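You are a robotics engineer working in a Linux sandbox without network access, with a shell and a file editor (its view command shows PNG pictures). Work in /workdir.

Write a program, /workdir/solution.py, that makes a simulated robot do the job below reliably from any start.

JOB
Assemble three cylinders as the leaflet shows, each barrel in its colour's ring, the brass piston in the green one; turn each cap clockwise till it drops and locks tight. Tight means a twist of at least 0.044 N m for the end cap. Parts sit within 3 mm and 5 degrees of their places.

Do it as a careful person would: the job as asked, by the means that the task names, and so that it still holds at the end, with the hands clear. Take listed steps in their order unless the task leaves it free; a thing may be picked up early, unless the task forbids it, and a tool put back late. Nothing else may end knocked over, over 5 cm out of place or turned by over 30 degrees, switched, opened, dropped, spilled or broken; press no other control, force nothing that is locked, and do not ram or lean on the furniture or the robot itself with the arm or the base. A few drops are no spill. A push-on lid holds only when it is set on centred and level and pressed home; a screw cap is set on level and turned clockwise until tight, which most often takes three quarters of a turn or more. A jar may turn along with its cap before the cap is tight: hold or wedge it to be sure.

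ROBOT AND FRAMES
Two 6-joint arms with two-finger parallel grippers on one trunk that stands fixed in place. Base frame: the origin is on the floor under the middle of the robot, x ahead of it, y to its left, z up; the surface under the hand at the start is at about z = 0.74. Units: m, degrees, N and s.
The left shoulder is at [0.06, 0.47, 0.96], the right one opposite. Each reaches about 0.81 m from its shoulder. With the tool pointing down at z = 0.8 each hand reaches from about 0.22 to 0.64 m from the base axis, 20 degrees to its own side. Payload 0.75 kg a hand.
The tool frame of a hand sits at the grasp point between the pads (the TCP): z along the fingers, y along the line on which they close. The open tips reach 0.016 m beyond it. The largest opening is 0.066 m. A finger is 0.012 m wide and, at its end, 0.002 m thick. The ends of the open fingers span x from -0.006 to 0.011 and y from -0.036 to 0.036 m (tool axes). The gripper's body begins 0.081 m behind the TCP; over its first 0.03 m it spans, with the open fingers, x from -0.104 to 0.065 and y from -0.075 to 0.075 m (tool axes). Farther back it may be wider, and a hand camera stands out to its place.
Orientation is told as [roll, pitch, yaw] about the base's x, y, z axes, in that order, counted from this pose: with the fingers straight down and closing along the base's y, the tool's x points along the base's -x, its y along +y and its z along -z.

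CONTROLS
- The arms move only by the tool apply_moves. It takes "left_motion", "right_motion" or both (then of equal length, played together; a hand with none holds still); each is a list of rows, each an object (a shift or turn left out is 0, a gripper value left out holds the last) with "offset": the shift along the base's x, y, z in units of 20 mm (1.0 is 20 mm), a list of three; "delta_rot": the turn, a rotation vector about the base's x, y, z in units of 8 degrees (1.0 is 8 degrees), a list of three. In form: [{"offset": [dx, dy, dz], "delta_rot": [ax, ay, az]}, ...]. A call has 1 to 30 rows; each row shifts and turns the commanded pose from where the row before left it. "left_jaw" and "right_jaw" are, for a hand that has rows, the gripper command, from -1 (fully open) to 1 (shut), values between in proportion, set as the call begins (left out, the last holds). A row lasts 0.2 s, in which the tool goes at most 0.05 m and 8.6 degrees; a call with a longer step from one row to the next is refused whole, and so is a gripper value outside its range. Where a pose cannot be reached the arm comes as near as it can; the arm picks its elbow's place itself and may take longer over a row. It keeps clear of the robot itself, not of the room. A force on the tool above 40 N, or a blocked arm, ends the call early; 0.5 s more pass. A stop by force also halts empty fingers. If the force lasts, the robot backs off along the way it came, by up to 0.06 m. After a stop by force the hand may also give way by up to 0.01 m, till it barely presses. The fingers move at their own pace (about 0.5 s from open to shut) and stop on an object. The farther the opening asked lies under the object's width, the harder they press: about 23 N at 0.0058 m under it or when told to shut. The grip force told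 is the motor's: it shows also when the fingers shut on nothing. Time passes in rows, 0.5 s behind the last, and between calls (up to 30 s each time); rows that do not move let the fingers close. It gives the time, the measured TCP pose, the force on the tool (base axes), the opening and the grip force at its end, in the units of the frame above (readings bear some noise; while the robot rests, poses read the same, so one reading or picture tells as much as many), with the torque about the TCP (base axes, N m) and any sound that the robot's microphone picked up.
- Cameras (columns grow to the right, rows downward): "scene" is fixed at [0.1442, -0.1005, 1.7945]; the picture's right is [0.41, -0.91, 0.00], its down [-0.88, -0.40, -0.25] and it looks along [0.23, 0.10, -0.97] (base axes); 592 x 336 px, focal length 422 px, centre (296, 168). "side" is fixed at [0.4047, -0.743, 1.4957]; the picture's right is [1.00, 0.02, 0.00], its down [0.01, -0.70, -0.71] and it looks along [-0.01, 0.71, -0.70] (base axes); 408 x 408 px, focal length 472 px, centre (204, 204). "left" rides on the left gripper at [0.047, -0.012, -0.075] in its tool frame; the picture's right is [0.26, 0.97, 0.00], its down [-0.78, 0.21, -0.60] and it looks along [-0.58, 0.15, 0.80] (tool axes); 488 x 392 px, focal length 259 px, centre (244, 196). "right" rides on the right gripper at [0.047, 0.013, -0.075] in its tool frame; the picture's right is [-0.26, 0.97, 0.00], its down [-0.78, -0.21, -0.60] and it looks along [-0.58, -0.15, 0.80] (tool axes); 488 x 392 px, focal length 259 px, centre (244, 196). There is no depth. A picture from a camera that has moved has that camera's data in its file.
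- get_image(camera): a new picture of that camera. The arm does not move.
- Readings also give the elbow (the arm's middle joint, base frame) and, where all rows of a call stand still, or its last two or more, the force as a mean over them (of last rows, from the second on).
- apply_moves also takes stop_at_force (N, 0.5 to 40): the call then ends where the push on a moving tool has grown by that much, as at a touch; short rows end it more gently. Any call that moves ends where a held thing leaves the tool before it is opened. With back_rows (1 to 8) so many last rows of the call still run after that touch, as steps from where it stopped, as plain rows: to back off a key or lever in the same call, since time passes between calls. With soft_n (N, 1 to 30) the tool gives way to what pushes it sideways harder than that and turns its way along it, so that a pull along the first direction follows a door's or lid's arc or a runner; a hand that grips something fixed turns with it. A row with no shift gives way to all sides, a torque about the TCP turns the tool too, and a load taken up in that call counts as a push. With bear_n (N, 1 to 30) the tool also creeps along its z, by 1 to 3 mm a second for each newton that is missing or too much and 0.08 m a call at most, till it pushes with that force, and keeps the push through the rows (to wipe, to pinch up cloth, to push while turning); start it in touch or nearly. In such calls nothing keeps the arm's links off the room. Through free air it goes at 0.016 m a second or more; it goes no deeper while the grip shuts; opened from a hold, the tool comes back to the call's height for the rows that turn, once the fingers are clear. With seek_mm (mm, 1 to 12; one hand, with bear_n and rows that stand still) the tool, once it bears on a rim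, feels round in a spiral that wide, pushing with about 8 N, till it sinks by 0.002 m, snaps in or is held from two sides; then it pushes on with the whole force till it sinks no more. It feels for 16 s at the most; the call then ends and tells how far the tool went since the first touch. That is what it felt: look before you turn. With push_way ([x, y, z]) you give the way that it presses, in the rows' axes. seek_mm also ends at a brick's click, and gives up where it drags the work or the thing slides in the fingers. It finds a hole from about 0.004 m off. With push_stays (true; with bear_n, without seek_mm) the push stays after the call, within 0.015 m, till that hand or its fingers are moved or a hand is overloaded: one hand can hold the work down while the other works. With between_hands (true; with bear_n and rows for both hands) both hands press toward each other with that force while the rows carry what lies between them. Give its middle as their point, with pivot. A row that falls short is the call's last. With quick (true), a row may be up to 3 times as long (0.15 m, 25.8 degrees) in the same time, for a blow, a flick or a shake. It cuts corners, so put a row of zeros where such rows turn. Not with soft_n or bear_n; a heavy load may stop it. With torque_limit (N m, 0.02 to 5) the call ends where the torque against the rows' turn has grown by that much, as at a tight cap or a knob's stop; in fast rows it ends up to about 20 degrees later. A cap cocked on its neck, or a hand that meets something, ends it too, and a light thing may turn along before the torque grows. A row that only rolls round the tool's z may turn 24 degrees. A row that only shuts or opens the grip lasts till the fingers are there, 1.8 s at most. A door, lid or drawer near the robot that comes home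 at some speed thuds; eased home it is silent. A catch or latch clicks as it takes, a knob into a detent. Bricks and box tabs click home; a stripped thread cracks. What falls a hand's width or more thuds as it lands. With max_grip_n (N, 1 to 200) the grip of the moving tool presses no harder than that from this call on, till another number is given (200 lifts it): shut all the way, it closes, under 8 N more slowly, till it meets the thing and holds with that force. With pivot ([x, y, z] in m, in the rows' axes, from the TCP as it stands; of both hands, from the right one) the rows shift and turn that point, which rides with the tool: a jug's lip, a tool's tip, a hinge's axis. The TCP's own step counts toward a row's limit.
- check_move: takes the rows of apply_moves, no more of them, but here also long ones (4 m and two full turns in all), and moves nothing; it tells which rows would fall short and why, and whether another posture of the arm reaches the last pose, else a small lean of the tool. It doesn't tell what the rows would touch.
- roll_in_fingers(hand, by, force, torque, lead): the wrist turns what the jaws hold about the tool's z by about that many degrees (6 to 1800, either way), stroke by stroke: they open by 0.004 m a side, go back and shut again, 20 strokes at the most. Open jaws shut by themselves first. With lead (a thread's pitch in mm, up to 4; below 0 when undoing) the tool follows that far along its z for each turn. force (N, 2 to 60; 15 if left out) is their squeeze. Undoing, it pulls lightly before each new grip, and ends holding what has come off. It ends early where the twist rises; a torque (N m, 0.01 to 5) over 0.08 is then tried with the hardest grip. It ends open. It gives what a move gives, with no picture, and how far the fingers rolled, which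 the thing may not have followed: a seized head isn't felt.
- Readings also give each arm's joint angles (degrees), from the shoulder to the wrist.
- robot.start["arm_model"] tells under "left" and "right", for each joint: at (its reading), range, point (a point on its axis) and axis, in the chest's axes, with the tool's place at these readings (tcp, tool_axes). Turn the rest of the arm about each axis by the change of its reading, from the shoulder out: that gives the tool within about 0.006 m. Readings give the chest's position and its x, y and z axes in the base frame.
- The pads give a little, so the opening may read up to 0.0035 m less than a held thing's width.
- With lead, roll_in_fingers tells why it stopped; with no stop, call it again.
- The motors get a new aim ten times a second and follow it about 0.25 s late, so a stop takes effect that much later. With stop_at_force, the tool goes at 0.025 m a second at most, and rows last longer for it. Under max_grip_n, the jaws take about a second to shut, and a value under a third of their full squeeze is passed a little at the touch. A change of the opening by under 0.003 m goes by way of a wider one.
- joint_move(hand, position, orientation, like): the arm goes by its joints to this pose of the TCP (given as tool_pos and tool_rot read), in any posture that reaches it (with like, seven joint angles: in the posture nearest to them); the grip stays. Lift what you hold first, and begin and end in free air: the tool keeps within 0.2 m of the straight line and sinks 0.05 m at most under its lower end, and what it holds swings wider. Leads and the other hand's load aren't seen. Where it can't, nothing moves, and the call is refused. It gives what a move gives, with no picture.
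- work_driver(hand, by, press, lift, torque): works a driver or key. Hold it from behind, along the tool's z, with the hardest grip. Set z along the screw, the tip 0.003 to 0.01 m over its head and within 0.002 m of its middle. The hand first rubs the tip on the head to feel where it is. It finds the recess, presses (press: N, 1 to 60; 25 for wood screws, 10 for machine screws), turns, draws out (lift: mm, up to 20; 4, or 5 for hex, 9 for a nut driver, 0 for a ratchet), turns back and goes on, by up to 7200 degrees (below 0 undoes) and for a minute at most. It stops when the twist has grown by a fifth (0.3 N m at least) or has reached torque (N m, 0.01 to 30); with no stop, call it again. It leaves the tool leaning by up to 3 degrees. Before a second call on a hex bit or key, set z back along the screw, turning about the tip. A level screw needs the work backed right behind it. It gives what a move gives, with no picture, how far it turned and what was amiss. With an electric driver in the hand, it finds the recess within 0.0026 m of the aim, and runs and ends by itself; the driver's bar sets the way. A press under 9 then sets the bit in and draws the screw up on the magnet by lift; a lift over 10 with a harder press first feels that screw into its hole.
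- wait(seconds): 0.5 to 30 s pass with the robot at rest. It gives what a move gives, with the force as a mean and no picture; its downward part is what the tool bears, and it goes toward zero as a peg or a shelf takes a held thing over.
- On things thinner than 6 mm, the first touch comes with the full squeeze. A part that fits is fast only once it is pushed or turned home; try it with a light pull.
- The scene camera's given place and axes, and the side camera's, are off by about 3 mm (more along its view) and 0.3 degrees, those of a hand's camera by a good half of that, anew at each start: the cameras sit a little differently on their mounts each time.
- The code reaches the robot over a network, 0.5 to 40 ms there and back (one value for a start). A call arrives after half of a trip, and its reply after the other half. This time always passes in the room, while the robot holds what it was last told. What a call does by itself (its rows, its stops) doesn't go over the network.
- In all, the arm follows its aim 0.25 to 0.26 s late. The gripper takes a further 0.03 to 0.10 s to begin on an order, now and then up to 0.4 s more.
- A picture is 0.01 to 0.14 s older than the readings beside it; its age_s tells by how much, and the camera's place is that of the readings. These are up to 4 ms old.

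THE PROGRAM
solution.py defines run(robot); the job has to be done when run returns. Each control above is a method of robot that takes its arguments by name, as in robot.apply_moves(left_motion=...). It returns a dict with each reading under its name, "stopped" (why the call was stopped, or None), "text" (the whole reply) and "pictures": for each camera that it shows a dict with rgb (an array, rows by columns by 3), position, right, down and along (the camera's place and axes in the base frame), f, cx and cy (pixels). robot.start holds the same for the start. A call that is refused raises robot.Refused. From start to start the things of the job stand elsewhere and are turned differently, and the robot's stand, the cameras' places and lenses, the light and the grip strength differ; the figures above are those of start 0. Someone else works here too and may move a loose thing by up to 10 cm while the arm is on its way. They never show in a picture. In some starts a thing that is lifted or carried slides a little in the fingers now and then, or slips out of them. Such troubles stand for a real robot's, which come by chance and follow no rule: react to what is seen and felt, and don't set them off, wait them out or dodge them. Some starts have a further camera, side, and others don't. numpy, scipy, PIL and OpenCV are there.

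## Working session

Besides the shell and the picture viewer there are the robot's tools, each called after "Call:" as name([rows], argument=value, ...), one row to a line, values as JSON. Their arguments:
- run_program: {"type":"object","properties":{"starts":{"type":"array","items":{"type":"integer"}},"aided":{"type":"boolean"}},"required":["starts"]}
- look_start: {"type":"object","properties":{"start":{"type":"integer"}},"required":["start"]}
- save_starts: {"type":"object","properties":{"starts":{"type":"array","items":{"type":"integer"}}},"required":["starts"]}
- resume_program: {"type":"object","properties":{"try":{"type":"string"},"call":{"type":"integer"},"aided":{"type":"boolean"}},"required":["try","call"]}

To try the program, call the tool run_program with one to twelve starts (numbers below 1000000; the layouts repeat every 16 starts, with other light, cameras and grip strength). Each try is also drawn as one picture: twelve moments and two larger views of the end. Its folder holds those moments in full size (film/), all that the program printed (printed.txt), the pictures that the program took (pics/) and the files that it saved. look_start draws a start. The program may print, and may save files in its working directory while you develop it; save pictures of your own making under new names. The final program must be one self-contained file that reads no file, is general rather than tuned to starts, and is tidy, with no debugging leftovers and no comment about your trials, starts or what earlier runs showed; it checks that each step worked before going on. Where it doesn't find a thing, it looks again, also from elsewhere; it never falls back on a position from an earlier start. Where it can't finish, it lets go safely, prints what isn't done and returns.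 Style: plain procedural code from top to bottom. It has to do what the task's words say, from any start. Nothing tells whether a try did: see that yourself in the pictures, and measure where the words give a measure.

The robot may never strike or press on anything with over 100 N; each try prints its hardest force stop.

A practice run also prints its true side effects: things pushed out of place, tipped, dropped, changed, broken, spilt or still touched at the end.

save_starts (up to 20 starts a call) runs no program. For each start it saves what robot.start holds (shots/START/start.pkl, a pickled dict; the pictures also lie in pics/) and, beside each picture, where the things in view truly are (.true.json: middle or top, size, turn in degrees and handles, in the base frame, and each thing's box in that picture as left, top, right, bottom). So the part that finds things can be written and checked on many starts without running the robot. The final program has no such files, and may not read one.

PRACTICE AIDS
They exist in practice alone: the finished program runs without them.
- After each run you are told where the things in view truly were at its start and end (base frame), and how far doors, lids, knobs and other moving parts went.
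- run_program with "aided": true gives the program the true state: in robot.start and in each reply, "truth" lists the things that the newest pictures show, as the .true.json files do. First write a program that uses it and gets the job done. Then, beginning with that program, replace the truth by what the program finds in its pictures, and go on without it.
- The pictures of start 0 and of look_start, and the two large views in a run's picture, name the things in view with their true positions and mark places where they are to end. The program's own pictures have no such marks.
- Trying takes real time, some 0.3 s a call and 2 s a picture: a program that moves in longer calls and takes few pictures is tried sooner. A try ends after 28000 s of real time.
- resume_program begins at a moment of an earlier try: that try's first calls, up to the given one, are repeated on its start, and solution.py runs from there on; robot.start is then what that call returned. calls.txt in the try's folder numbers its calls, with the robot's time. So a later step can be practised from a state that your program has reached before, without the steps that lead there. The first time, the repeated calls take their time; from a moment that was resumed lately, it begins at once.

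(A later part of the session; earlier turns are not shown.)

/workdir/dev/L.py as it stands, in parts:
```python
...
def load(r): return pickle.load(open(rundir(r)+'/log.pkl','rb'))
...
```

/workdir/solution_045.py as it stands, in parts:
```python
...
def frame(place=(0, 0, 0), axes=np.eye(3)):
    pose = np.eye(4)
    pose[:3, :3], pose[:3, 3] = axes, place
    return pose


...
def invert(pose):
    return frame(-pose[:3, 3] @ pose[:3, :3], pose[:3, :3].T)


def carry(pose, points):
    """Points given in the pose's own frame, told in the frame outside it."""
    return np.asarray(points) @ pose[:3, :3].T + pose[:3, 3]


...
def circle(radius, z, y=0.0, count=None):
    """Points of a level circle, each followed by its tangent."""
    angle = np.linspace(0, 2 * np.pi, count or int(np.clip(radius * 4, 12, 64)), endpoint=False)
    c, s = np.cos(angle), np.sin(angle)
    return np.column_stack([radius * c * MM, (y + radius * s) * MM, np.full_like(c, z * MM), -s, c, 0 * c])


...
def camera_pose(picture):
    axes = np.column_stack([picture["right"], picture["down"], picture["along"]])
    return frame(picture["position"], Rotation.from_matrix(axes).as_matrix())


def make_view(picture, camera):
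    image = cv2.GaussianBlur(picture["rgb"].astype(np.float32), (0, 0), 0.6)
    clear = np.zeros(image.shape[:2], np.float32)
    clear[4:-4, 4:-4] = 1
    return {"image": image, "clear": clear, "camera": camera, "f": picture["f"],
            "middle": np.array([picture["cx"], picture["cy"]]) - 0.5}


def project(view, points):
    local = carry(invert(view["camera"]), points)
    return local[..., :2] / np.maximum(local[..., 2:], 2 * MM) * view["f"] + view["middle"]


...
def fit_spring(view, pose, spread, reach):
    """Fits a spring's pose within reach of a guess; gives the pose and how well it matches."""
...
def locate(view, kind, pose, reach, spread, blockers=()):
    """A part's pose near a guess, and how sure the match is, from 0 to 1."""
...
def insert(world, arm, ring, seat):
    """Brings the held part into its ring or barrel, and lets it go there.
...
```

Call:
run_program(starts=[200,201,202,203,204,205,206,207,208,209,210,211], aided=false)

```text
start 200: the program ran to its end; ended at 925 s after 693 calls; force stops 0; side effects: none; picture: runs/046_start200/film.png
truly, at the start (base frame, m): wide-bore barrel middle [0.428, 0.194, 0.752], turned -62.0 degrees; large piston middle [0.569, -0.061, 0.751], turned -128.0 degrees; coil spring middle [0.371, -0.024, 0.748], turned -176.0 degrees; narrow-bore barrel middle [0.382, 0.034, 0.752], turned 59.0 degrees; small piston middle [0.589, -0.159, 0.751], turned 53.0 degrees; coil spring middle [0.501, -0.171, 0.748], turned -50.0 degrees; wide-bore barrel middle [0.409, -0.086, 0.752], turned 164.0 degrees; large piston middle [0.54, -0.162, 0.751], turned 165.0 degrees; coil spring middle [0.438, -0.326, 0.748], turned -55.0 degrees; end cap middle [0.311, -0.188, 0.764],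 turned -69.0 degrees; end cap middle [0.332, -0.242, 0.764], turned -34.0 degrees; end cap middle [0.352, -0.297, 0.764], turned 1.0 degrees; cap stand middle [0.332, -0.242, 0.752], turned -69.0 degrees; small parts tray middle [0.52, -0.275, 0.744], turned -90.0 degrees; black plug middle [0.505, -0.501, 0.746], turned -90.0 degrees; black lead middle [0.378, -0.525, 0.743]
truly, at the end (base frame, m): wide-bore barrel middle [0.47, 0.05, 0.766], turned -79.0 degrees; large piston middle [0.469, 0.051, 0.767], turned 104.0 degrees; coil spring middle [0.468, 0.05, 0.769], turned 89.0 degrees; narrow-bore barrel middle [0.47, -0.03, 0.766], turned -41.0 degrees; small piston middle [0.471, -0.03, 0.767], turned -35.0 degrees; coil spring middle [0.47, -0.11, 0.769], turned -179.0 degrees; wide-bore barrel middle [0.47, -0.11, 0.766], turned 2.0 degrees; large piston middle [0.47, -0.11, 0.767], turned 36.0 degrees; coil spring middle [0.471, -0.03, 0.769], turned -8.0 degrees; end cap middle [0.47, 0.05, 0.779], turned -80.0 degrees; end cap middle [0.47, -0.11, 0.779], turned 123.0 degrees; end cap middle [0.47, -0.03, 0.779], turned -43.0 degrees; red tape gun middle [0.459, 0.469, 0.769], turned 10.0 degrees; black lead middle [0.378, -0.525, 0.743]; black plug middle [0.505, -0.501, 0.746], turned -90.0 degrees; black plug middle [0.505, -0.549, 0.746], turned -90.0 degrees
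truly, parts that move: brown carton right bottom flap turns from 90 (shut) to 0 (open) degrees: -0 at the start, -0 to -0 on the way, -0 at the end; brown carton right wall turns from 90 (shut) to 0 (open) degrees: 2 at the start, 2 to 2 on the way, 2 at the end

start 201: the program ran to its end; ended at 936 s after 711 calls; force stops 0; side effects: none; picture: runs/046_start201/film.png
truly, at the start (base frame, m): wide-bore barrel middle [0.598, 0.338, 0.752], turned -121.0 degrees; large piston middle [0.293, -0.039, 0.751], turned -56.0 degrees; coil spring middle [0.392, -0.13, 0.748], turned 160.0 degrees; narrow-bore barrel middle [0.36, -0.017, 0.752], turned -39.0 degrees; small piston middle [0.566, -0.073, 0.751], turned -62.0 degrees; coil spring middle [0.54, -0.029, 0.748], turned -175.0 degrees; wide-bore barrel middle [0.381, 0.094, 0.752], turned -7.0 degrees; large piston middle [0.449, -0.17, 0.754], turned -148.0 degrees; coil spring middle [0.59, -0.147, 0.748], turned 107.0 degrees; end cap middle [0.364, -0.19, 0.764], turned -114.0 degrees; end cap middle [0.341, -0.243, 0.764], turned -79.0 degrees; end cap middle [0.318, -0.297, 0.764], turned -44.0 degrees; cap stand middle [0.341, -0.243, 0.752], turned -114.0 degrees; small parts tray middle [0.52, -0.275, 0.744], turned -90.0 degrees; red tape gun middle [0.459, 0.469, 0.769], turned 10.0 degrees; leaflet middle [0.731, -0.134, 0.873], turned -95.0 degrees
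truly, at the end (base frame, m): wide-bore barrel middle [0.47, 0.05, 0.766], turned 76.0 degrees; large piston middle [0.47, 0.051, 0.767], turned 165.0 degrees; coil spring middle [0.471, 0.052, 0.769], turned 159.0 degrees; narrow-bore barrel middle [0.47, -0.031, 0.766], turned -169.0 degrees; small piston middle [0.469, -0.03, 0.767], turned -158.0 degrees; coil spring middle [0.47, -0.109, 0.769], turned 62.0 degrees; wide-bore barrel middle [0.47, -0.11, 0.766], turned -168.0 degrees; large piston middle [0.471, -0.11, 0.767], turned 74.0 degrees; coil spring middle [0.47, -0.031, 0.769], turned 2.0 degrees; end cap middle [0.47, -0.031, 0.779], turned -52.0 degrees; end cap middle [0.47, 0.05, 0.779], turned -163.0 degrees; end cap middle [0.47, -0.11, 0.779], turned -171.0 degrees; red tape gun middle [0.459, 0.469, 0.769], turned 10.0 degrees; black lead middle [0.378, -0.525, 0.743]; black plug middle [0.505, -0.501, 0.746], turned -90.0 degrees; black plug middle [0.505, -0.549, 0.746], turned -90.0 degrees
truly, parts that move: brown carton right bottom flap turns from 90 (shut) to 0 (open) degrees: -0 at the start, -0 to -0 on the way, -0 at the end; brown carton back bottom flap turns from 90 (shut) to 0 (open) degrees: 0 at the start, 0 to 0 on the way, 0 at the end

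start 202: the program ran to its end; ended at 970 s after 706 calls; force stops 0; side effects: none; picture: runs/046_start202/film.png
truly, at the start (base frame, m): wide-bore barrel middle [0.537, 0.06, 0.752], turned 130.0 degrees; large piston middle [0.415, -0.14, 0.751], turned 113.0 degrees; coil spring middle [0.589, -0.24, 0.748], turned 28.0 degrees; narrow-bore barrel middle [0.372, 0.158, 0.752], turned -30.0 degrees; small piston middle [0.327, -0.111, 0.751], turned -144.0 degrees; coil spring middle [0.691, -0.235, 0.748], turned 41.0 degrees; wide-bore barrel middle [0.316, -0.06, 0.752], turned -8.0 degrees; large piston middle [0.517, -0.163, 0.751], turned -164.0 degrees; coil spring middle [0.545, -0.082, 0.748], turned 59.0 degrees; end cap middle [0.364, -0.197, 0.764], turned -110.0 degrees; end cap middle [0.344, -0.251, 0.764], turned -75.0 degrees; end cap middle [0.324, -0.306, 0.764], turned -40.0 degrees; cap stand middle [0.344, -0.251, 0.752], turned -110.0 degrees; small parts tray middle [0.52, -0.275, 0.744], turned -90.0 degrees
truly, at the end (base frame, m): wide-bore barrel middle [0.47, 0.049, 0.766], turned -10.0 degrees; large piston middle [0.47, -0.11, 0.767], turned -32.0 degrees; coil spring middle [0.47, -0.03, 0.769], turned -52.0 degrees; narrow-bore barrel middle [0.47, -0.031, 0.766], turned 78.0 degrees; small piston middle [0.47, -0.03, 0.767], turned -169.0 degrees; coil spring middle [0.469, -0.108, 0.769], turned -54.0 degrees; wide-bore barrel middle [0.47, -0.11, 0.766], turned -84.0 degrees; large piston middle [0.47, 0.049, 0.767], turned -55.0 degrees; end cap middle [0.47, -0.11, 0.779], turned 36.0 degrees; end cap middle [0.47, -0.031, 0.779], turned -44.0 degrees; end cap middle [0.47, 0.049,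 0.779], turned -122.0 degrees; red tape gun middle [0.459, 0.469, 0.769], turned 10.0 degrees; black lead middle [0.378, -0.525, 0.743]; black plug middle [0.505, -0.501, 0.746], turned -90.0 degrees; black plug middle [0.505, -0.549, 0.746], turned -90.0 degrees; cap stand middle [0.344, -0.252, 0.752], turned -110.0 degrees
truly, parts that move: brown carton right wall turns from 90 (shut) to 0 (open) degrees: 2 at the start, 2 to 2 on the way, 2 at the end; brown carton right bottom flap turns from 90 (shut) to 0 (open) degrees: -0 at the start, -0 to -0 on the way, -0 at the end

start 203: the program ran to its end; ended at 1042 s after 730 calls; force stops 0; side effects: none; picture: runs/046_start203/film.png
truly, at the start (base frame, m): wide-bore barrel middle [0.601, 0.026, 0.752], turned -43.0 degrees; large piston middle [0.364, 0.081, 0.751], turned -100.0 degrees; coil spring middle [0.479, -0.068, 0.748], turned -14.0 degrees; narrow-bore barrel middle [0.433, 0.115, 0.752], turned 66.0 degrees; small piston middle [0.68, -0.235, 0.751], turned 164.0 degrees; coil spring middle [0.584, 0.095, 0.748], turned -136.0 degrees; wide-bore barrel middle [0.598, 0.235, 0.752], turned -15.0 degrees; large piston middle [0.408, -0.043, 0.751], turned -13.0 degrees; coil spring middle [0.597, -0.042, 0.748], turned -123.0 degrees; end cap middle [0.426, -0.104, 0.764], turned -91.0 degrees; end cap middle [0.424, -0.162, 0.764], turned -56.0 degrees; end cap middle [0.423, -0.22, 0.764], turned -21.0 degrees; cap stand middle [0.424, -0.162, 0.752], turned -91.0 degrees; small parts tray middle [0.57, -0.175, 0.744], turned -90.0 degrees; black lead middle [0.428, -0.425, 0.743]; black plug middle [0.555, -0.401, 0.746], turned -90.0 degrees
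truly, at the end (base frame, m): wide-bore barrel middle [0.52, 0.15, 0.766], turned -107.0 degrees; large piston middle [0.52, 0.15, 0.767], turned 160.0 degrees; narrow-bore barrel middle [0.52, 0.07, 0.766], turned 77.0 degrees; small piston middle [0.52, 0.07, 0.767], turned 112.0 degrees; coil spring middle [0.52, 0.151, 0.769], turned 80.0 degrees; wide-bore barrel middle [0.52, -0.011, 0.766], turned -54.0 degrees; large piston middle [0.52, -0.011, 0.767], turned 3.0 degrees; coil spring middle [0.521, -0.01, 0.769], turned -137.0 degrees; end cap middle [0.52, 0.15, 0.779], turned 143.0 degrees; end cap middle [0.52, 0.07, 0.779], turned -41.0 degrees; end cap middle [0.52, -0.011, 0.779], turned 68.0 degrees; black lead middle [0.428, -0.425, 0.743]; blue lead middle [0.428, -0.575, 0.743]; red tape gun middle [0.509, 0.569, 0.769], turned 10.0 degrees; black plug middle [0.555, -0.449, 0.746], turned -90.0 degrees; black plug middle [0.555, -0.401, 0.746], turned -90.0 degrees

start 204: the program ran to its end; ended at 870 s after 643 calls; force stops 0; side effects: none; picture: runs/046_start204/film.png
truly, at the start (base frame, m): wide-bore barrel middle [0.269, 0.268, 0.752], turned 118.0 degrees; large piston middle [0.25, -0.283, 0.751], turned -1.0 degrees; coil spring middle [0.326, -0.095, 0.748], turned -52.0 degrees; narrow-bore barrel middle [0.285, 0.101, 0.752], turned 163.0 degrees; small piston middle [0.544, -0.081, 0.751], turned -173.0 degrees; coil spring middle [0.235, -0.108, 0.748], turned 166.0 degrees; wide-bore barrel middle [0.512, -0.026, 0.752], turned 76.0 degrees; large piston middle [0.498, -0.14, 0.751], turned -143.0 degrees; coil spring middle [0.319, -0.138, 0.748], turned -176.0 degrees; end cap middle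 [0.334, -0.205, 0.764], turned -84.0 degrees; end cap middle [0.34, -0.262, 0.764], turned -49.0 degrees; end cap middle [0.346, -0.32, 0.764], turned -14.0 degrees; red tape gun middle [0.409, 0.469, 0.769], turned 10.0 degrees; cap stand middle [0.34, -0.262, 0.752], turned -84.0 degrees; leaflet middle [0.722, -0.018, 0.873], turned -94.0 degrees; small parts tray middle [0.47, -0.275, 0.744], turned -90.0 degrees
truly, at the end (base frame, m): wide-bore barrel middle [0.421, 0.05, 0.766], turned 67.0 degrees; large piston middle [0.421, 0.05, 0.767], turned 110.0 degrees; narrow-bore barrel middle [0.42, -0.03, 0.766], turned 171.0 degrees; small piston middle [0.421, -0.03, 0.767], turned 62.0 degrees; wide-bore barrel middle [0.419, -0.11, 0.766], turned -42.0 degrees; large piston middle [0.42, -0.11, 0.767], turned 109.0 degrees; coil spring middle [0.42, 0.049, 0.769], turned -62.0 degrees; end cap middle [0.419, -0.11, 0.779], turned 77.0 degrees; end cap middle [0.421, 0.05, 0.779], turned -55.0 degrees; end cap middle [0.42, -0.03, 0.779], turned 51.0 degrees; red tape gun middle [0.409, 0.469, 0.769], turned 10.0 degrees; black lead middle [0.328, -0.525, 0.743]; black plug middle [0.455, -0.501, 0.746], turned -90.0 degrees; black plug middle [0.455, -0.549, 0.746], turned -90.0 degrees; cap stand middle [0.338, -0.264, 0.752], turned -84.0 degrees; small parts tray middle [0.47, -0.275, 0.744], turned -90.0 degrees
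truly, parts that move: brown carton back wall turns from 90 (shut) to 0 (open) degrees: 178 at the start, 178 to 178 on the way, 178 at the end; brown carton back bottom flap turns from 90 (shut) to 0 (open) degrees: 0 at the start, 0 to 0 on the way, 0 at the end; brown carton right wall turns from 90 (shut) to 0 (open) degrees: 2 at the start, 2 to 2 on the way, 2 at the end; brown carton right top flap turns from 90 (shut) to 0 (open) degrees: -0 at the start, -0 to -0 on the way, -0 at the end

start 205: the program ran to its end; ended at 888 s after 668 calls; force stops 0; side effects: none; picture: runs/046_start205/film.png
truly, at the start (base frame, m): wide-bore barrel middle [0.36, 0.049, 0.752], turned 174.0 degrees; large piston middle [0.419, -0.09, 0.751], turned -153.0 degrees; coil spring middle [0.334, -0.228, 0.748], turned 120.0 degrees; narrow-bore barrel middle [0.556, 0.323, 0.752], turned 10.0 degrees; small piston middle [0.573, -0.01, 0.751], turned 113.0 degrees; coil spring middle [0.698, -0.237, 0.748], turned 75.0 degrees; wide-bore barrel middle [0.332, -0.114, 0.752], turned -168.0 degrees; large piston middle [0.545, -0.055, 0.751], turned 132.0 degrees; coil spring middle [0.607, -0.07, 0.748], turned -156.0 degrees; end cap middle [0.4, -0.221, 0.764], turned -93.0 degrees; end cap middle [0.398, -0.279, 0.764], turned -58.0 degrees; end cap middle [0.395, -0.337, 0.764], turned -23.0 degrees; cap stand middle [0.398, -0.279, 0.752], turned -93.0 degrees; small parts tray middle [0.52, -0.275, 0.744], turned -90.0 degrees; red tape gun middle [0.459, 0.469, 0.769], turned 10.0 degrees
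truly, at the end (base frame, m): wide-bore barrel middle [0.47, 0.05, 0.766], turned 43.0 degrees; large piston middle [0.47, -0.109, 0.767], turned 58.0 degrees; coil spring middle [0.469, 0.05, 0.769], turned 137.0 degrees; narrow-bore barrel middle [0.47, -0.031, 0.766], turned -24.0 degrees; small piston middle [0.47, -0.03, 0.767], turned 19.0 degrees; coil spring middle [0.469, -0.03, 0.769], turned 34.0 degrees; wide-bore barrel middle [0.47, -0.11, 0.766], turned 112.0 degrees; large piston middle [0.471, 0.05, 0.767], turned -4.0 degrees; coil spring middle [0.471, -0.108, 0.769], turned 75.0 degrees; end cap middle [0.47, -0.11, 0.779], turned 115.0 degrees; end cap middle [0.47, -0.031, 0.779], turned -23.0 degrees; end cap middle [0.47, 0.05, 0.779], turned 45.0 degrees; red tape gun middle [0.459, 0.469, 0.769], turned 10.0 degrees; black lead middle [0.378, -0.525, 0.743]; black plug middle [0.505, -0.501, 0.746], turned -90.0 degrees; cap stand middle [0.396, -0.279, 0.752], turned -93.0 degrees
truly, parts that move: brown carton right wall turns from 90 (shut) to 0 (open) degrees: 2 at the start, 2 to 2 on the way, 2 at the end; brown carton right bottom flap turns from 90 (shut) to 0 (open) degrees: -0 at the start, -0 to -0 on the way, -0 at the end; brown carton back bottom flap turns from 90 (shut) to 0 (open) degrees: 0 at the start, 0 to 0 on the way, 0 at the end; brown carton back wall turns from 90 (shut) to 0 (open) degrees: 178 at the start, 178 to 178 on the way, 178 at the end

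start 206: the program ran to its end; ended at 905 s after 656 calls; force stops 0; side effects: none; picture: runs/046_start206/film.png
truly, at the start (base frame, m): wide-bore barrel middle [0.477, 0.202, 0.752], turned 64.0 degrees; large piston middle [0.28, 0.051, 0.751], turned 146.0 degrees; coil spring middle [0.303, -0.291, 0.748], turned 162.0 degrees; narrow-bore barrel middle [0.491, 0.126, 0.752], turned -34.0 degrees; small piston middle [0.604, -0.254, 0.751], turned -156.0 degrees; coil spring middle [0.284, -0.002, 0.748], turned -43.0 degrees; wide-bore barrel middle [0.345, 0.023, 0.752], turned 33.0 degrees; large piston middle [0.471, -0.067, 0.751], turned 82.0 degrees; coil spring middle [0.581, -0.315, 0.748], turned -4.0 degrees; end cap middle [0.362, -0.127, 0.764], turned -121.0 degrees; end cap middle [0.332, -0.177, 0.764], turned -86.0 degrees; end cap middle [0.303, -0.227, 0.764], turned -51.0 degrees; cap stand middle [0.332, -0.177, 0.752], turned -121.0 degrees; small parts tray middle [0.47, -0.225, 0.744], turned -90.0 degrees; leaflet middle [0.667, -0.011, 0.873], turned -94.0 degrees
truly, at the end (base frame, m): wide-bore barrel middle [0.42, 0.1, 0.766], turned -101.0 degrees; large piston middle [0.421, 0.1, 0.767], turned 17.0 degrees; coil spring middle [0.42, 0.021, 0.769], turned -72.0 degrees; narrow-bore barrel middle [0.42, 0.02, 0.766], turned -179.0 degrees; small piston middle [0.42, 0.021, 0.767], turned 75.0 degrees; coil spring middle [0.422, 0.099, 0.769], turned 179.0 degrees; wide-bore barrel middle [0.42, -0.06, 0.766], turned -110.0 degrees; large piston middle [0.419, -0.061, 0.767], turned -51.0 degrees; coil spring middle [0.42, -0.061, 0.769], turned -111.0 degrees; end cap middle [0.42, 0.1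, 0.779], turned 140.0 degrees; end cap middle [0.42, 0.02, 0.779], turned -51.0 degrees; end cap middle [0.42, -0.06, 0.779], turned 131.0 degrees; red tape gun middle [0.409, 0.519, 0.769], turned 10.0 degrees; black lead middle [0.328, -0.475, 0.743]; black plug middle [0.455, -0.451, 0.746], turned -90.0 degrees; black plug middle [0.455, -0.499, 0.746], turned -90.0 degrees
truly, parts that move: brown carton right wall turns from 90 (shut) to 0 (open) degrees: 2 at the start, 2 to 2 on the way, 2 at the end; brown carton right bottom flap turns from 90 (shut) to 0 (open) degrees: -0 at the start, -0 to -0 on the way, -0 at the end; brown carton back wall turns from 90 (shut) to 0 (open) degrees: 178 at the start, 178 to 178 on the way, 178 at the end

start 207: the program ran to its end; ended at 914 s after 664 calls; force stops 0; side effects: none; picture: runs/046_start207/film.png
truly, at the start (base frame, m): wide-bore barrel middle [0.571, 0.069, 0.752], turned -6.0 degrees; large piston middle [0.38, -0.105, 0.751], turned 11.0 degrees; coil spring middle [0.571, -0.153, 0.748], turned -126.0 degrees; narrow-bore barrel middle [0.41, -0.166, 0.752], turned -135.0 degrees; small piston middle [0.612, -0.396, 0.751], turned -16.0 degrees; coil spring middle [0.352, -0.037, 0.748], turned 47.0 degrees; wide-bore barrel middle [0.416, 0.126, 0.752], turned 161.0 degrees; large piston middle [0.394, 0.027, 0.751], turned -177.0 degrees; coil spring middle [0.286, -0.142, 0.748], turned 44.0 degrees; end cap middle [0.403, -0.28, 0.764], turned -88.0 degrees; end cap middle [0.405, -0.338, 0.764], turned -53.0 degrees; end cap middle [0.407, -0.396, 0.764], turned -18.0 degrees; cap stand middle [0.405, -0.338, 0.752], turned -88.0 degrees; small parts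 tray middle [0.52, -0.325, 0.744], turned -90.0 degrees
truly, at the end (base frame, m): wide-bore barrel middle [0.469, 0.0, 0.766], turned -122.0 degrees; large piston middle [0.469, 0.0, 0.767], turned 162.0 degrees; coil spring middle [0.47, -0.079, 0.769], turned 106.0 degrees; narrow-bore barrel middle [0.47, -0.08, 0.766], turned 22.0 degrees; small piston middle [0.47, -0.079, 0.767], turned -112.0 degrees; coil spring middle [0.471, -0.161, 0.769], turned -92.0 degrees; wide-bore barrel middle [0.47, -0.16, 0.766], turned 86.0 degrees; large piston middle [0.47, -0.159, 0.767], turned 28.0 degrees; coil spring middle [0.469, 0.0, 0.769], turned 162.0 degrees; end cap middle [0.469, 0.0, 0.779], turned 9.0 degrees; end cap middle [0.47, -0.16, 0.779], turned -155.0 degrees; end cap middle [0.47, -0.08, 0.779], turned 44.0 degrees; red tape gun middle [0.459, 0.419, 0.769], turned 10.0 degrees; cap stand middle [0.406, -0.337, 0.752], turned -88.0 degrees; black lead middle [0.378, -0.575, 0.743]; black plug middle [0.505, -0.551, 0.746], turned -90.0 degrees
truly, parts that move: brown carton right wall turns from 90 (shut) to 0 (open) degrees: 2 at the start, 2 to 2 on the way, 2 at the end; brown carton back bottom flap turns from 90 (shut) to 0 (open) degrees: 0 at the start, 0 to 0 on the way, 0 at the end; brown carton right bottom flap turns from 90 (shut) to 0 (open) degrees: -0 at the start, -0 to -0 on the way, -0 at the end; brown carton back wall turns from 90 (shut) to 0 (open) degrees: 178 at the start, 178 to 178 on the way, 178 at the end

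start 208: the program ran to its end; ended at 916 s after 668 calls; force stops 0; side effects: none; picture: runs/046_start208/film.png
truly, at the start (base frame, m): wide-bore barrel middle [0.414, 0.263, 0.752], turned 66.0 degrees; large piston middle [0.331, -0.089, 0.751], turned -131.0 degrees; coil spring middle [0.522, -0.215, 0.748], turned 28.0 degrees; narrow-bore barrel middle [0.373, 0.155, 0.752], turned 6.0 degrees; small piston middle [0.389, -0.115, 0.751], turned -68.0 degrees; coil spring middle [0.65, -0.359, 0.748], turned 99.0 degrees; wide-bore barrel middle [0.388, 0.06, 0.752], turned 67.0 degrees; large piston middle [0.544, -0.128, 0.751], turned 85.0 degrees; coil spring middle [0.563, -0.186, 0.748], turned -47.0 degrees; end cap middle [0.398, -0.223, 0.764], turned -102.0 degrees; end cap middle [0.386, -0.28, 0.764], turned -67.0 degrees; end cap middle [0.374, -0.337, 0.764], turned -32.0 degrees; cap stand middle [0.386, -0.28, 0.752], turned -102.0 degrees; small parts tray middle [0.52, -0.325, 0.744], turned -90.0 degrees; red tape gun middle [0.459, 0.419, 0.769], turned 10.0 degrees; leaflet middle [0.735, -0.088, 0.873], turned -92.0 degrees
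truly, at the end (base frame, m): wide-bore barrel middle [0.47, 0.0, 0.766], turned 145.0 degrees; large piston middle [0.47, -0.001, 0.767], turned 74.0 degrees; coil spring middle [0.47, -0.079, 0.769], turned -102.0 degrees; narrow-bore barrel middle [0.47, -0.08, 0.766], turned -7.0 degrees; small piston middle [0.471, -0.08, 0.767], turned 104.0 degrees; coil spring middle [0.47, -0.161, 0.769], turned -16.0 degrees; wide-bore barrel middle [0.469, -0.16, 0.766], turned -99.0 degrees; large piston middle [0.47, -0.16, 0.767], turned -46.0 degrees; end cap middle [0.47, 0.0, 0.779], turned -96.0 degrees; end cap middle [0.469, -0.16, 0.779], turned 137.0 degrees; end cap middle [0.47, -0.08, 0.779], turned -119.0 degrees; red tape gun middle [0.459, 0.419, 0.769], turned 10.0 degrees; black lead middle [0.378, -0.575, 0.743]; cap stand middle [0.383, -0.281, 0.752], turned -101.0 degrees; black plug middle [0.505, -0.551, 0.746], turned -90.0 degrees; small parts tray middle [0.52, -0.325, 0.744], turned -90.0 degrees
truly, parts that move: brown carton right bottom flap turns from 90 (shut) to 0 (open) degrees: -0 at the start, -0 to -0 on the way, -0 at the end; brown carton right wall turns from 90 (shut) to 0 (open) degrees: 2 at the start, 2 to 2 on the way, 2 at the end; brown carton back bottom flap turns from 90 (shut) to 0 (open) degrees: 0 at the start, 0 to 0 on the way, 0 at the end; brown carton back wall turns from 90 (shut) to 0 (open) degrees: 178 at the start, 178 to 178 on the way, 178 at the end

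start 209: the program ran to its end; ended at 1047 s after 748 calls; force stops 0; side effects: none; picture: runs/046_start209/film.png
truly, at the start (base frame, m): wide-bore barrel middle [0.451, -0.089, 0.752], turned -165.0 degrees; large piston middle [0.382, -0.148, 0.751], turned 88.0 degrees; coil spring middle [0.585, 0.034, 0.748], turned -6.0 degrees; narrow-bore barrel middle [0.381, 0.039, 0.752], turned -120.0 degrees; small piston middle [0.734, -0.235, 0.751], turned 76.0 degrees; coil spring middle [0.5, -0.217, 0.75], turned -150.0 degrees; wide-bore barrel middle [0.42, 0.206, 0.752], turned 21.0 degrees; large piston middle [0.439, 0.032, 0.751], turned 10.0 degrees; coil spring middle [0.363, -0.276, 0.748], turned -123.0 degrees; end cap middle [0.433, -0.232, 0.764], turned -91.0 degrees; end cap middle [0.432, -0.29, 0.764], turned -56.0 degrees; end cap middle [0.431, -0.348, 0.764], turned -21.0 degrees; cap stand middle [0.432, -0.29, 0.752], turned -91.0 degrees; small parts tray middle [0.57, -0.325, 0.744], turned -90.0 degrees
truly, at the end (base frame, m): wide-bore barrel middle [0.52, 0.0, 0.766], turned 170.0 degrees; large piston middle [0.52, -0.16, 0.767], turned -109.0 degrees; narrow-bore barrel middle [0.52, -0.08, 0.766], turned 88.0 degrees; small piston middle [0.52, -0.081, 0.767], turned 177.0 degrees; wide-bore barrel middle [0.52, -0.16, 0.766], turned 92.0 degrees; large piston middle [0.52, 0.0, 0.767], turned -58.0 degrees; coil spring middle [0.519, -0.002, 0.769], turned 20.0 degrees; end cap middle [0.52, -0.16, 0.779], turned 89.0 degrees; end cap middle [0.52, 0.0, 0.779], turned 45.0 degrees; end cap middle [0.52, -0.08, 0.779], turned -35.0 degrees; red tape gun middle [0.509, 0.419, 0.769], turned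 10.0 degrees; black lead middle [0.428, -0.575, 0.743]; cap stand middle [0.431, -0.29, 0.752], turned -91.0 degrees; black plug middle [0.555, -0.551, 0.746], turned -90.0 degrees; small parts tray middle [0.57, -0.325, 0.744], turned -90.0 degrees; black plug middle [0.555, -0.599, 0.746], turned -90.0 degrees
truly, parts that move: brown carton right bottom flap turns from 90 (shut) to 0 (open) degrees: -0 at the start, -0 to -0 on the way, -0 at the end; brown carton back bottom flap turns from 90 (shut) to 0 (open) degrees: 0 at the start, 0 to 0 on the way, 0 at the end; brown carton right wall turns from 90 (shut) to 0 (open) degrees: 2 at the start, 2 to 2 on the way, 2 at the end; brown carton back wall turns from 90 (shut) to 0 (open) degrees: 178 at the start, 178 to 178 on the way, 178 at the end

start 210: the program ran to its end; ended at 1013 s after 732 calls; force stops 0; side effects: none; picture: runs/046_start210/film.png
truly, at the start (base frame, m): wide-bore barrel middle [0.375, 0.156, 0.752], turned 2.0 degrees; large piston middle [0.595, -0.12, 0.751], turned -62.0 degrees; coil spring middle [0.59, -0.005, 0.748], turned 91.0 degrees; narrow-bore barrel middle [0.383, -0.021, 0.752], turned 120.0 degrees; small piston middle [0.563, -0.043, 0.751], turned 163.0 degrees; coil spring middle [0.645, -0.236, 0.748], turned 140.0 degrees; wide-bore barrel middle [0.536, 0.131, 0.752], turned 111.0 degrees; large piston middle [0.591, 0.092, 0.751], turned -151.0 degrees; coil spring middle [0.325, -0.093, 0.748], turned 35.0 degrees; end cap middle [0.43, -0.177, 0.764], turned -96.0 degrees; end cap middle [0.424, -0.235, 0.764], turned -61.0 degrees; end cap middle [0.419, -0.293, 0.764], turned -26.0 degrees; cap stand middle [0.424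, -0.235, 0.752], turned -96.0 degrees; small parts tray middle [0.52, -0.225, 0.744], turned -90.0 degrees
truly, at the end (base frame, m): wide-bore barrel middle [0.47, 0.1, 0.766], turned -53.0 degrees; large piston middle [0.47, 0.101, 0.767], turned 115.0 degrees; coil spring middle [0.469, -0.059, 0.769], turned -12.0 degrees; narrow-bore barrel middle [0.47, 0.02, 0.766], turned 56.0 degrees; small piston middle [0.469, 0.02, 0.767], turned 131.0 degrees; coil spring middle [0.47, 0.02, 0.769], turned 95.0 degrees; wide-bore barrel middle [0.47, -0.06, 0.766], turned -80.0 degrees; large piston middle [0.471, -0.06, 0.767], turned 119.0 degrees; coil spring middle [0.469, 0.1, 0.769], turned -84.0 degrees; end cap middle [0.47, 0.02, 0.779], turned -63.0 degrees; end cap middle [0.47, 0.1, 0.779], turned 66.0 degrees; end cap middle [0.47, -0.06, 0.779], turned 42.0 degrees; black lead middle [0.378, -0.475, 0.743]; red tape gun middle [0.459, 0.519, 0.769], turned 10.0 degrees; black plug middle [0.505, -0.451, 0.746], turned -90.0 degrees; black plug middle [0.505, -0.499, 0.746], turned -90.0 degrees
truly, parts that move: brown carton back bottom flap turns from 90 (shut) to 0 (open) degrees: 0 at the start, 0 to 0 on the way, 0 at the end

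start 211: the program ran to its end; ended at 884 s after 659 calls; force stops 0; side effects: none; picture: runs/046_start211/film.png
truly, at the start (base frame, m): wide-bore barrel middle [0.271, 0.23, 0.752], turned -122.0 degrees; large piston middle [0.285, -0.163, 0.751], turned 89.0 degrees; coil spring middle [0.301, -0.027, 0.748], turned -106.0 degrees; narrow-bore barrel middle [0.358, 0.161, 0.752], turned -130.0 degrees; small piston middle [0.653, -0.324, 0.751], turned -165.0 degrees; coil spring middle [0.469, -0.134, 0.748], turned 21.0 degrees; wide-bore barrel middle [0.512, -0.033, 0.752], turned 161.0 degrees; large piston middle [0.234, -0.198, 0.751], turned 130.0 degrees; coil spring middle [0.504, -0.228, 0.748], turned 5.0 degrees; end cap middle [0.315, -0.223, 0.764], turned -76.0 degrees; end cap middle [0.329, -0.279, 0.764], turned -41.0 degrees; end cap middle [0.342, -0.335, 0.764], turned -6.0 degrees; cap stand middle [0.329, -0.279, 0.752], turned -76.0 degrees; small parts tray middle [0.47, -0.325, 0.744], turned -90.0 degrees; red tape gun middle [0.409, 0.419, 0.769], turned 10.0 degrees; leaflet middle [0.706, -0.033, 0.873], turned -92.0 degrees
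truly, at the end (base frame, m): wide-bore barrel middle [0.42, -0.001, 0.766], turned -3.0 degrees; large piston middle [0.42, 0.0, 0.767], turned 29.0 degrees; coil spring middle [0.42, -0.08, 0.769], turned 105.0 degrees; narrow-bore barrel middle [0.42, -0.08, 0.766], turned -73.0 degrees; small piston middle [0.42, -0.079, 0.767], turned 82.0 degrees; coil spring middle [0.419, -0.16, 0.769], turned -100.0 degrees; wide-bore barrel middle [0.419, -0.16, 0.766], turned -3.0 degrees; large piston middle [0.419, -0.159, 0.767], turned 9.0 degrees; end cap middle [0.419, -0.16, 0.779], turned 116.0 degrees; end cap middle [0.42, -0.08, 0.779], turned 161.0 degrees; end cap middle [0.42, -0.001, 0.779], turned -2.0 degrees; red tape gun middle [0.409, 0.419, 0.769], turned 10.0 degrees; black plug middle [0.455, -0.551, 0.746], turned -90.0 degrees; small parts tray middle [0.47, -0.325, 0.744], turned -90.0 degrees; cap stand middle [0.326, -0.281, 0.752], turned -77.0 degrees; black lead middle [0.328, -0.575, 0.743]
truly, parts that move: brown carton right wall turns from 90 (shut) to 0 (open) degrees: 2 at the start, 2 to 2 on the way, 2 at the end; brown carton right bottom flap turns from 90 (shut) to 0 (open) degrees: -0 at the start, -0 to -0 on the way, -0 at the end; brown carton back wall turns from 90 (shut) to 0 (open) degrees: 178 at the start, 178 to 178 on the way, 178 at the end
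```

```bash
cd /workdir; for d in runs/046_*; do echo "$d: $(cat $d/printed.txt | head -3)"; done; python3 dev/ins.py 046_start202,0.47,0.05 046_start203,0.52,0.07 046_start204,0.42,-0.03 046_start204,0.42,-0.11 046_start208,0.47,0.0 046_start209,0.52,-0.08 046_start209,0.52,-0.16 046_start211,0.42,0.0; cat dev/ins.py
```

```text
runs/046_start200: 
runs/046_start201: 
runs/046_start202: 
runs/046_start203: 
runs/046_start204: 
runs/046_start205: 
runs/046_start206: 
runs/046_start207: 
runs/046_start208: 
runs/046_start209: 
runs/046_start210: 
runs/046_start211: 
046_start202 14
046_start203 12
046_start204 15
046_start204 17
046_start208 14
046_start209 13
046_start209 18
046_start211 14
import sys,glob,json,cv2,numpy as np
rows=[]
for a in sys.argv[1:]:
    run,x,y=a.split(','); p=np.array([float(x),float(y),.777]); row=[]
    for f in sorted(glob.glob(f'/workdir/runs/{run}/pics/*.json')):
        if 'scene' in f or 'side' in f: continue
        c=json.load(open(f)); d=p-c['position']; z=d@c['along']
        u,v=c['cx']+c['f']*(d@c['right'])/z,c['cy']+c['f']*(d@c['down'])/z
        if .08<z<.15 and abs(u-244)<70 and abs(v-175)<70:
            im=cv2.imread(f[:-4]+'png'); t=cv2.resize(cv2.getRectSubPix(im,(130,130),(float(u),float(v))),(150,150))
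            cv2.putText(t,run[-3:]+' '+f.split('/')[-1][:3],(2,12),0,.45,(0,0,255),1); row.append(t)
    print(run,len(row))
    if len(row)>10: row=[row[i] for i in np.linspace(len(row)//3,len(row)-1,10).astype(int)]
    rows.append(np.hstack(row+[np.zeros((150,150,3),np.uint8)]*(10-len(row))))
cv2.imwrite('/workdir/dev/ins.png',np.vstack(rows))
```

View /workdir/dev/ins.png

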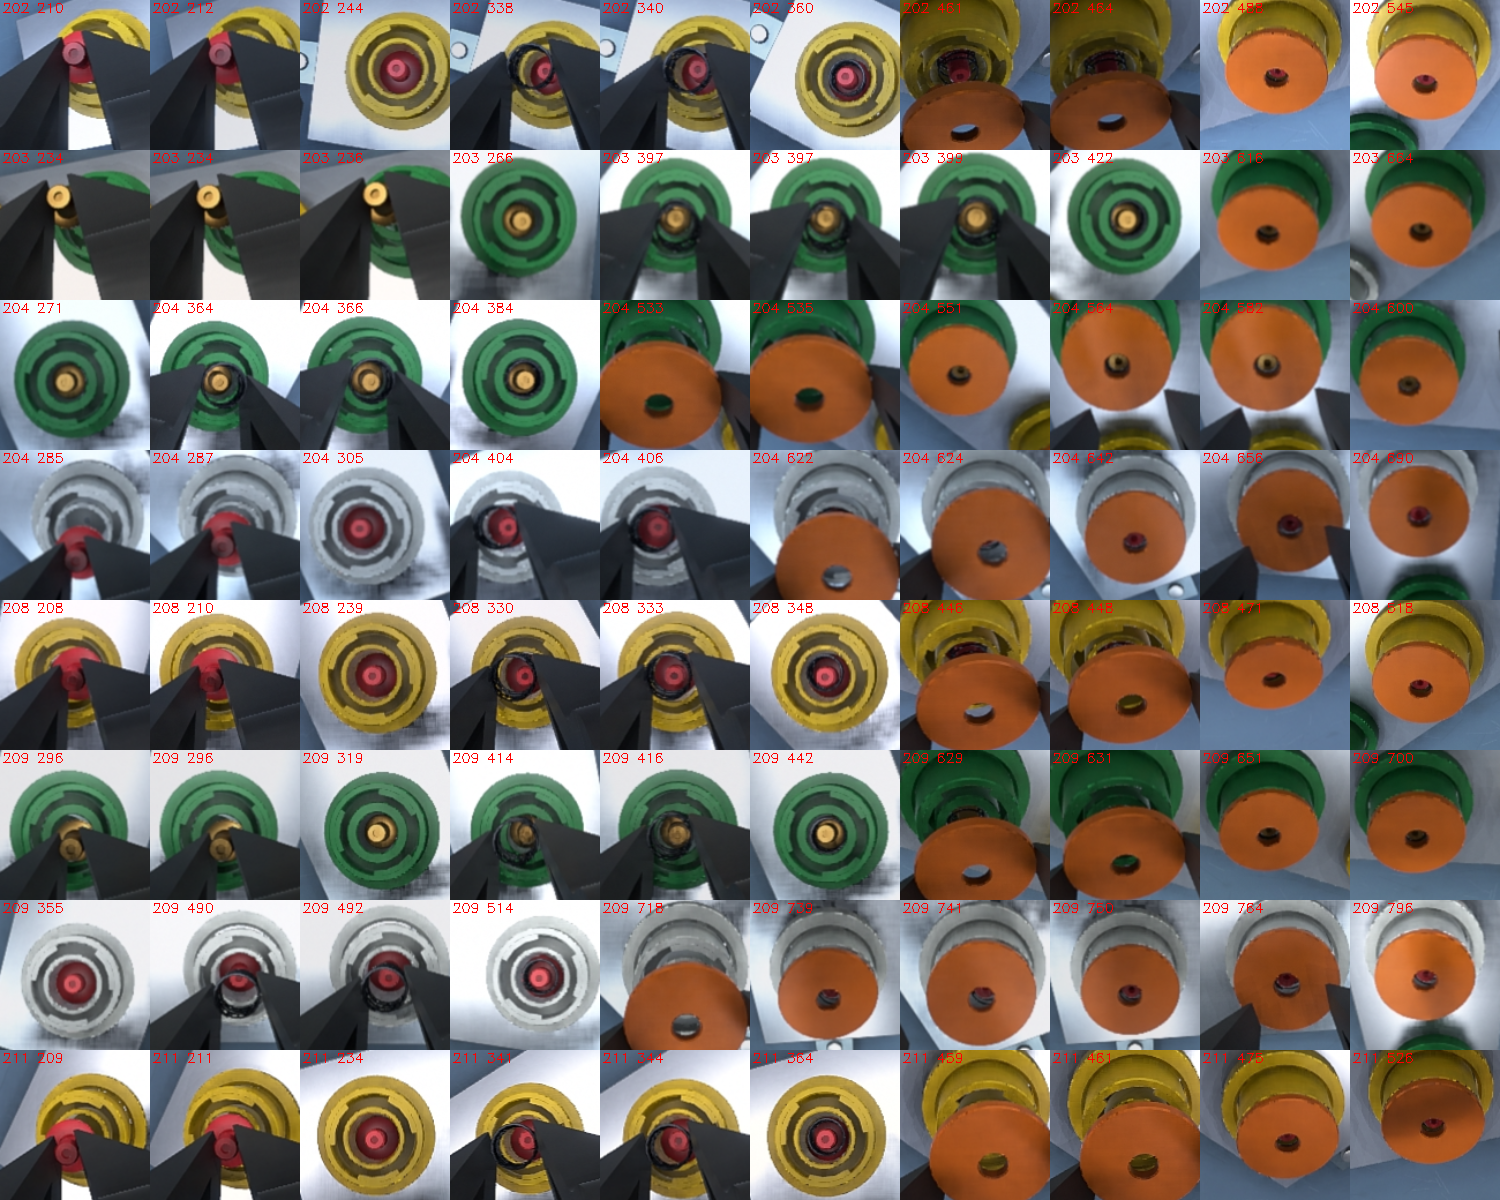

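```bash
cd /workdir; ls runs/046_start204/pics | grep png | awk -F_ '$1>404 && $1<450' | tr '\n' ' '; python3 - <<'EOF'
import cv2,glob,numpy as np
fs=[f for f in sorted(glob.glob('/workdir/runs/046_start204/pics/*.png')) if 406<int(f.split('/')[-1][:3])<450][:2]
cv2.imwrite('/workdir/dev/m4.png',np.hstack([cv2.imread(f) for f in fs]))
EOF
sed -n 1,5p runs/046_start204/calls.txt; for d in runs/046_*; do echo -n "$d "; grep -c -i -E "thud|slip|left the tool|stopped" $d/calls.txt; done
```

```text
406_right.png 424_right.png 426_right.png 428_right.png 430_right.png 438_right.png 441_right.png 444_right.png 1 0.8 s joint_move
2 3.9 s apply_moves
3 4.6 s joint_move
4 8.6 s apply_moves
5 8.6 s get_image
runs/046_start200 0
runs/046_start201 0
runs/046_start202 0
runs/046_start203 0
runs/046_start204 0
runs/046_start205 0
runs/046_start206 0
runs/046_start207 0
runs/046_start208 0
runs/046_start209 0
runs/046_start210 0
runs/046_start211 0
```

View /workdir/dev/m4.png

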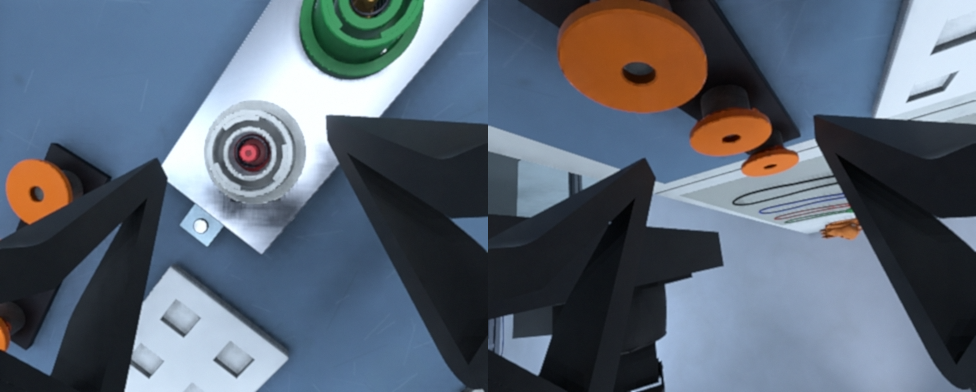

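View /workdir/runs/046_start209/film.png

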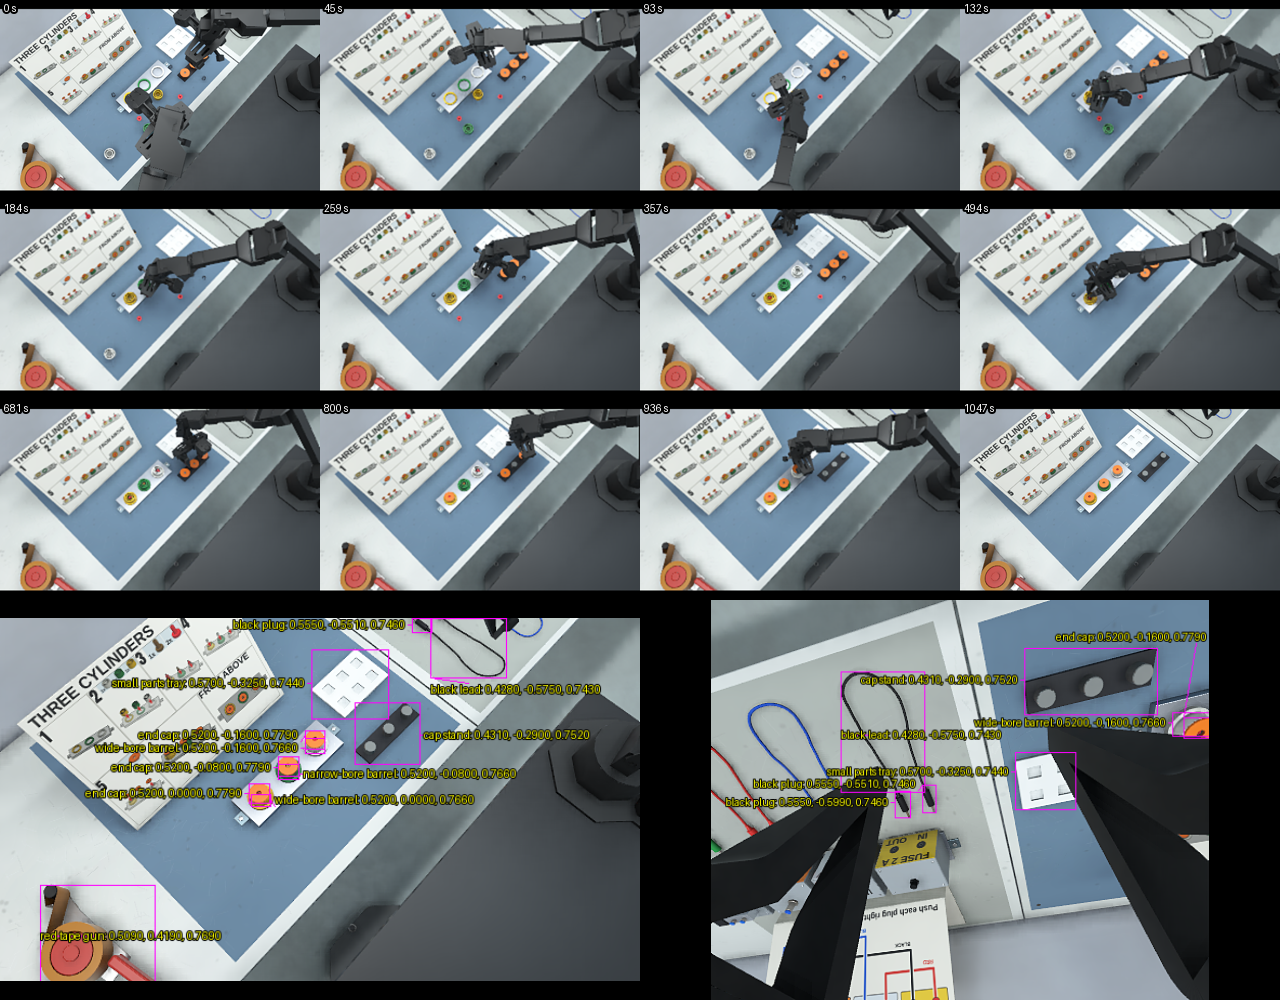

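```bash
cd /workdir; cat > dev/t67.py <<'EOF'
import sys,json,cv2,glob,numpy as np
sys.path.insert(0,'/workdir'); import importlib.util
sp=importlib.util.spec_from_file_location('S','/workdir/solution_045.py'); S=importlib.util.module_from_spec(sp); sp.loader.exec_module(S)
MM=.001; tiles=[]
for a in sys.argv[1:]:
    run,n,ring,x,y=a.split(',')
    f=glob.glob(f'/workdir/runs/{run}/pics/{n}_*.json')[0]; c=json.load(open(f)); c['rgb']=cv2.imread(f[:-4]+'png')[...,::-1]
    v=S.make_view(c,S.camera_pose(c))
    best=max((S.locate(v,ring+' barrel',S.frame((float(x),float(y),.754+dz)),25*MM,(8,8,8,3,3,.01)) for dz in np.arange(-.012,.03,.003)),key=lambda t:t[1])
    b=best[0]
    p,s=S.fit_spring(v,b@S.frame((0,0,7*MM)),(2,2,.05,.3,.3,.01),3.5*MM)
    off=(S.invert(b)@p)[:2,3]/MM
    print(run,ring,'barrel',round(best[1],2),'spring',round(s,2),off.round(1),round(float(np.hypot(*off)),1))
    m=S.project(v,S.carry(b,(0,0,20*MM))); k=5
    t=cv2.resize(cv2.getRectSubPix(c['rgb'][...,::-1].copy(),(61,61),tuple(map(float,m))),None,fx=k,fy=k,interpolation=cv2.INTER_CUBIC)
    t=(255*(t/255)**.6).astype(np.uint8)
    for pose,r,z,col in ((b,10.5,23.4,(255,0,0)),(p,7,15,(0,255,0))):
        for q in (S.project(v,S.carry(pose,S.circle(r,z,count=24)[:,:3]))-m+30.5)*k: cv2.circle(t,tuple(map(int,q)),1,col,-1)
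    tiles.append(t)
cv2.imwrite('/workdir/dev/m5.png',np.hstack(tiles))
EOF
python3 dev/t67.py 046_start202,360,yellow,0.47,0.05 046_start204,424,white,0.42,-0.11 046_start208,348,yellow,0.47,0 046_start209,514,white,0.52,-0.16 046_start211,364,yellow,0.42,0
```

```text
046_start202 yellow barrel 0.87 spring 0.34 [-0.4 -0.8] 0.9
046_start204 white barrel 0.99 spring 0.33 [-0. -0.] 0.0
046_start208 yellow barrel 0.81 spring 0.39 [ 0.7 -0.6] 0.9
046_start209 white barrel 0.96 spring 0.36 [ 0.  -0.7] 0.7
046_start211 yellow barrel 0.88 spring 0.34 [-0.4 -1.7] 1.7
```

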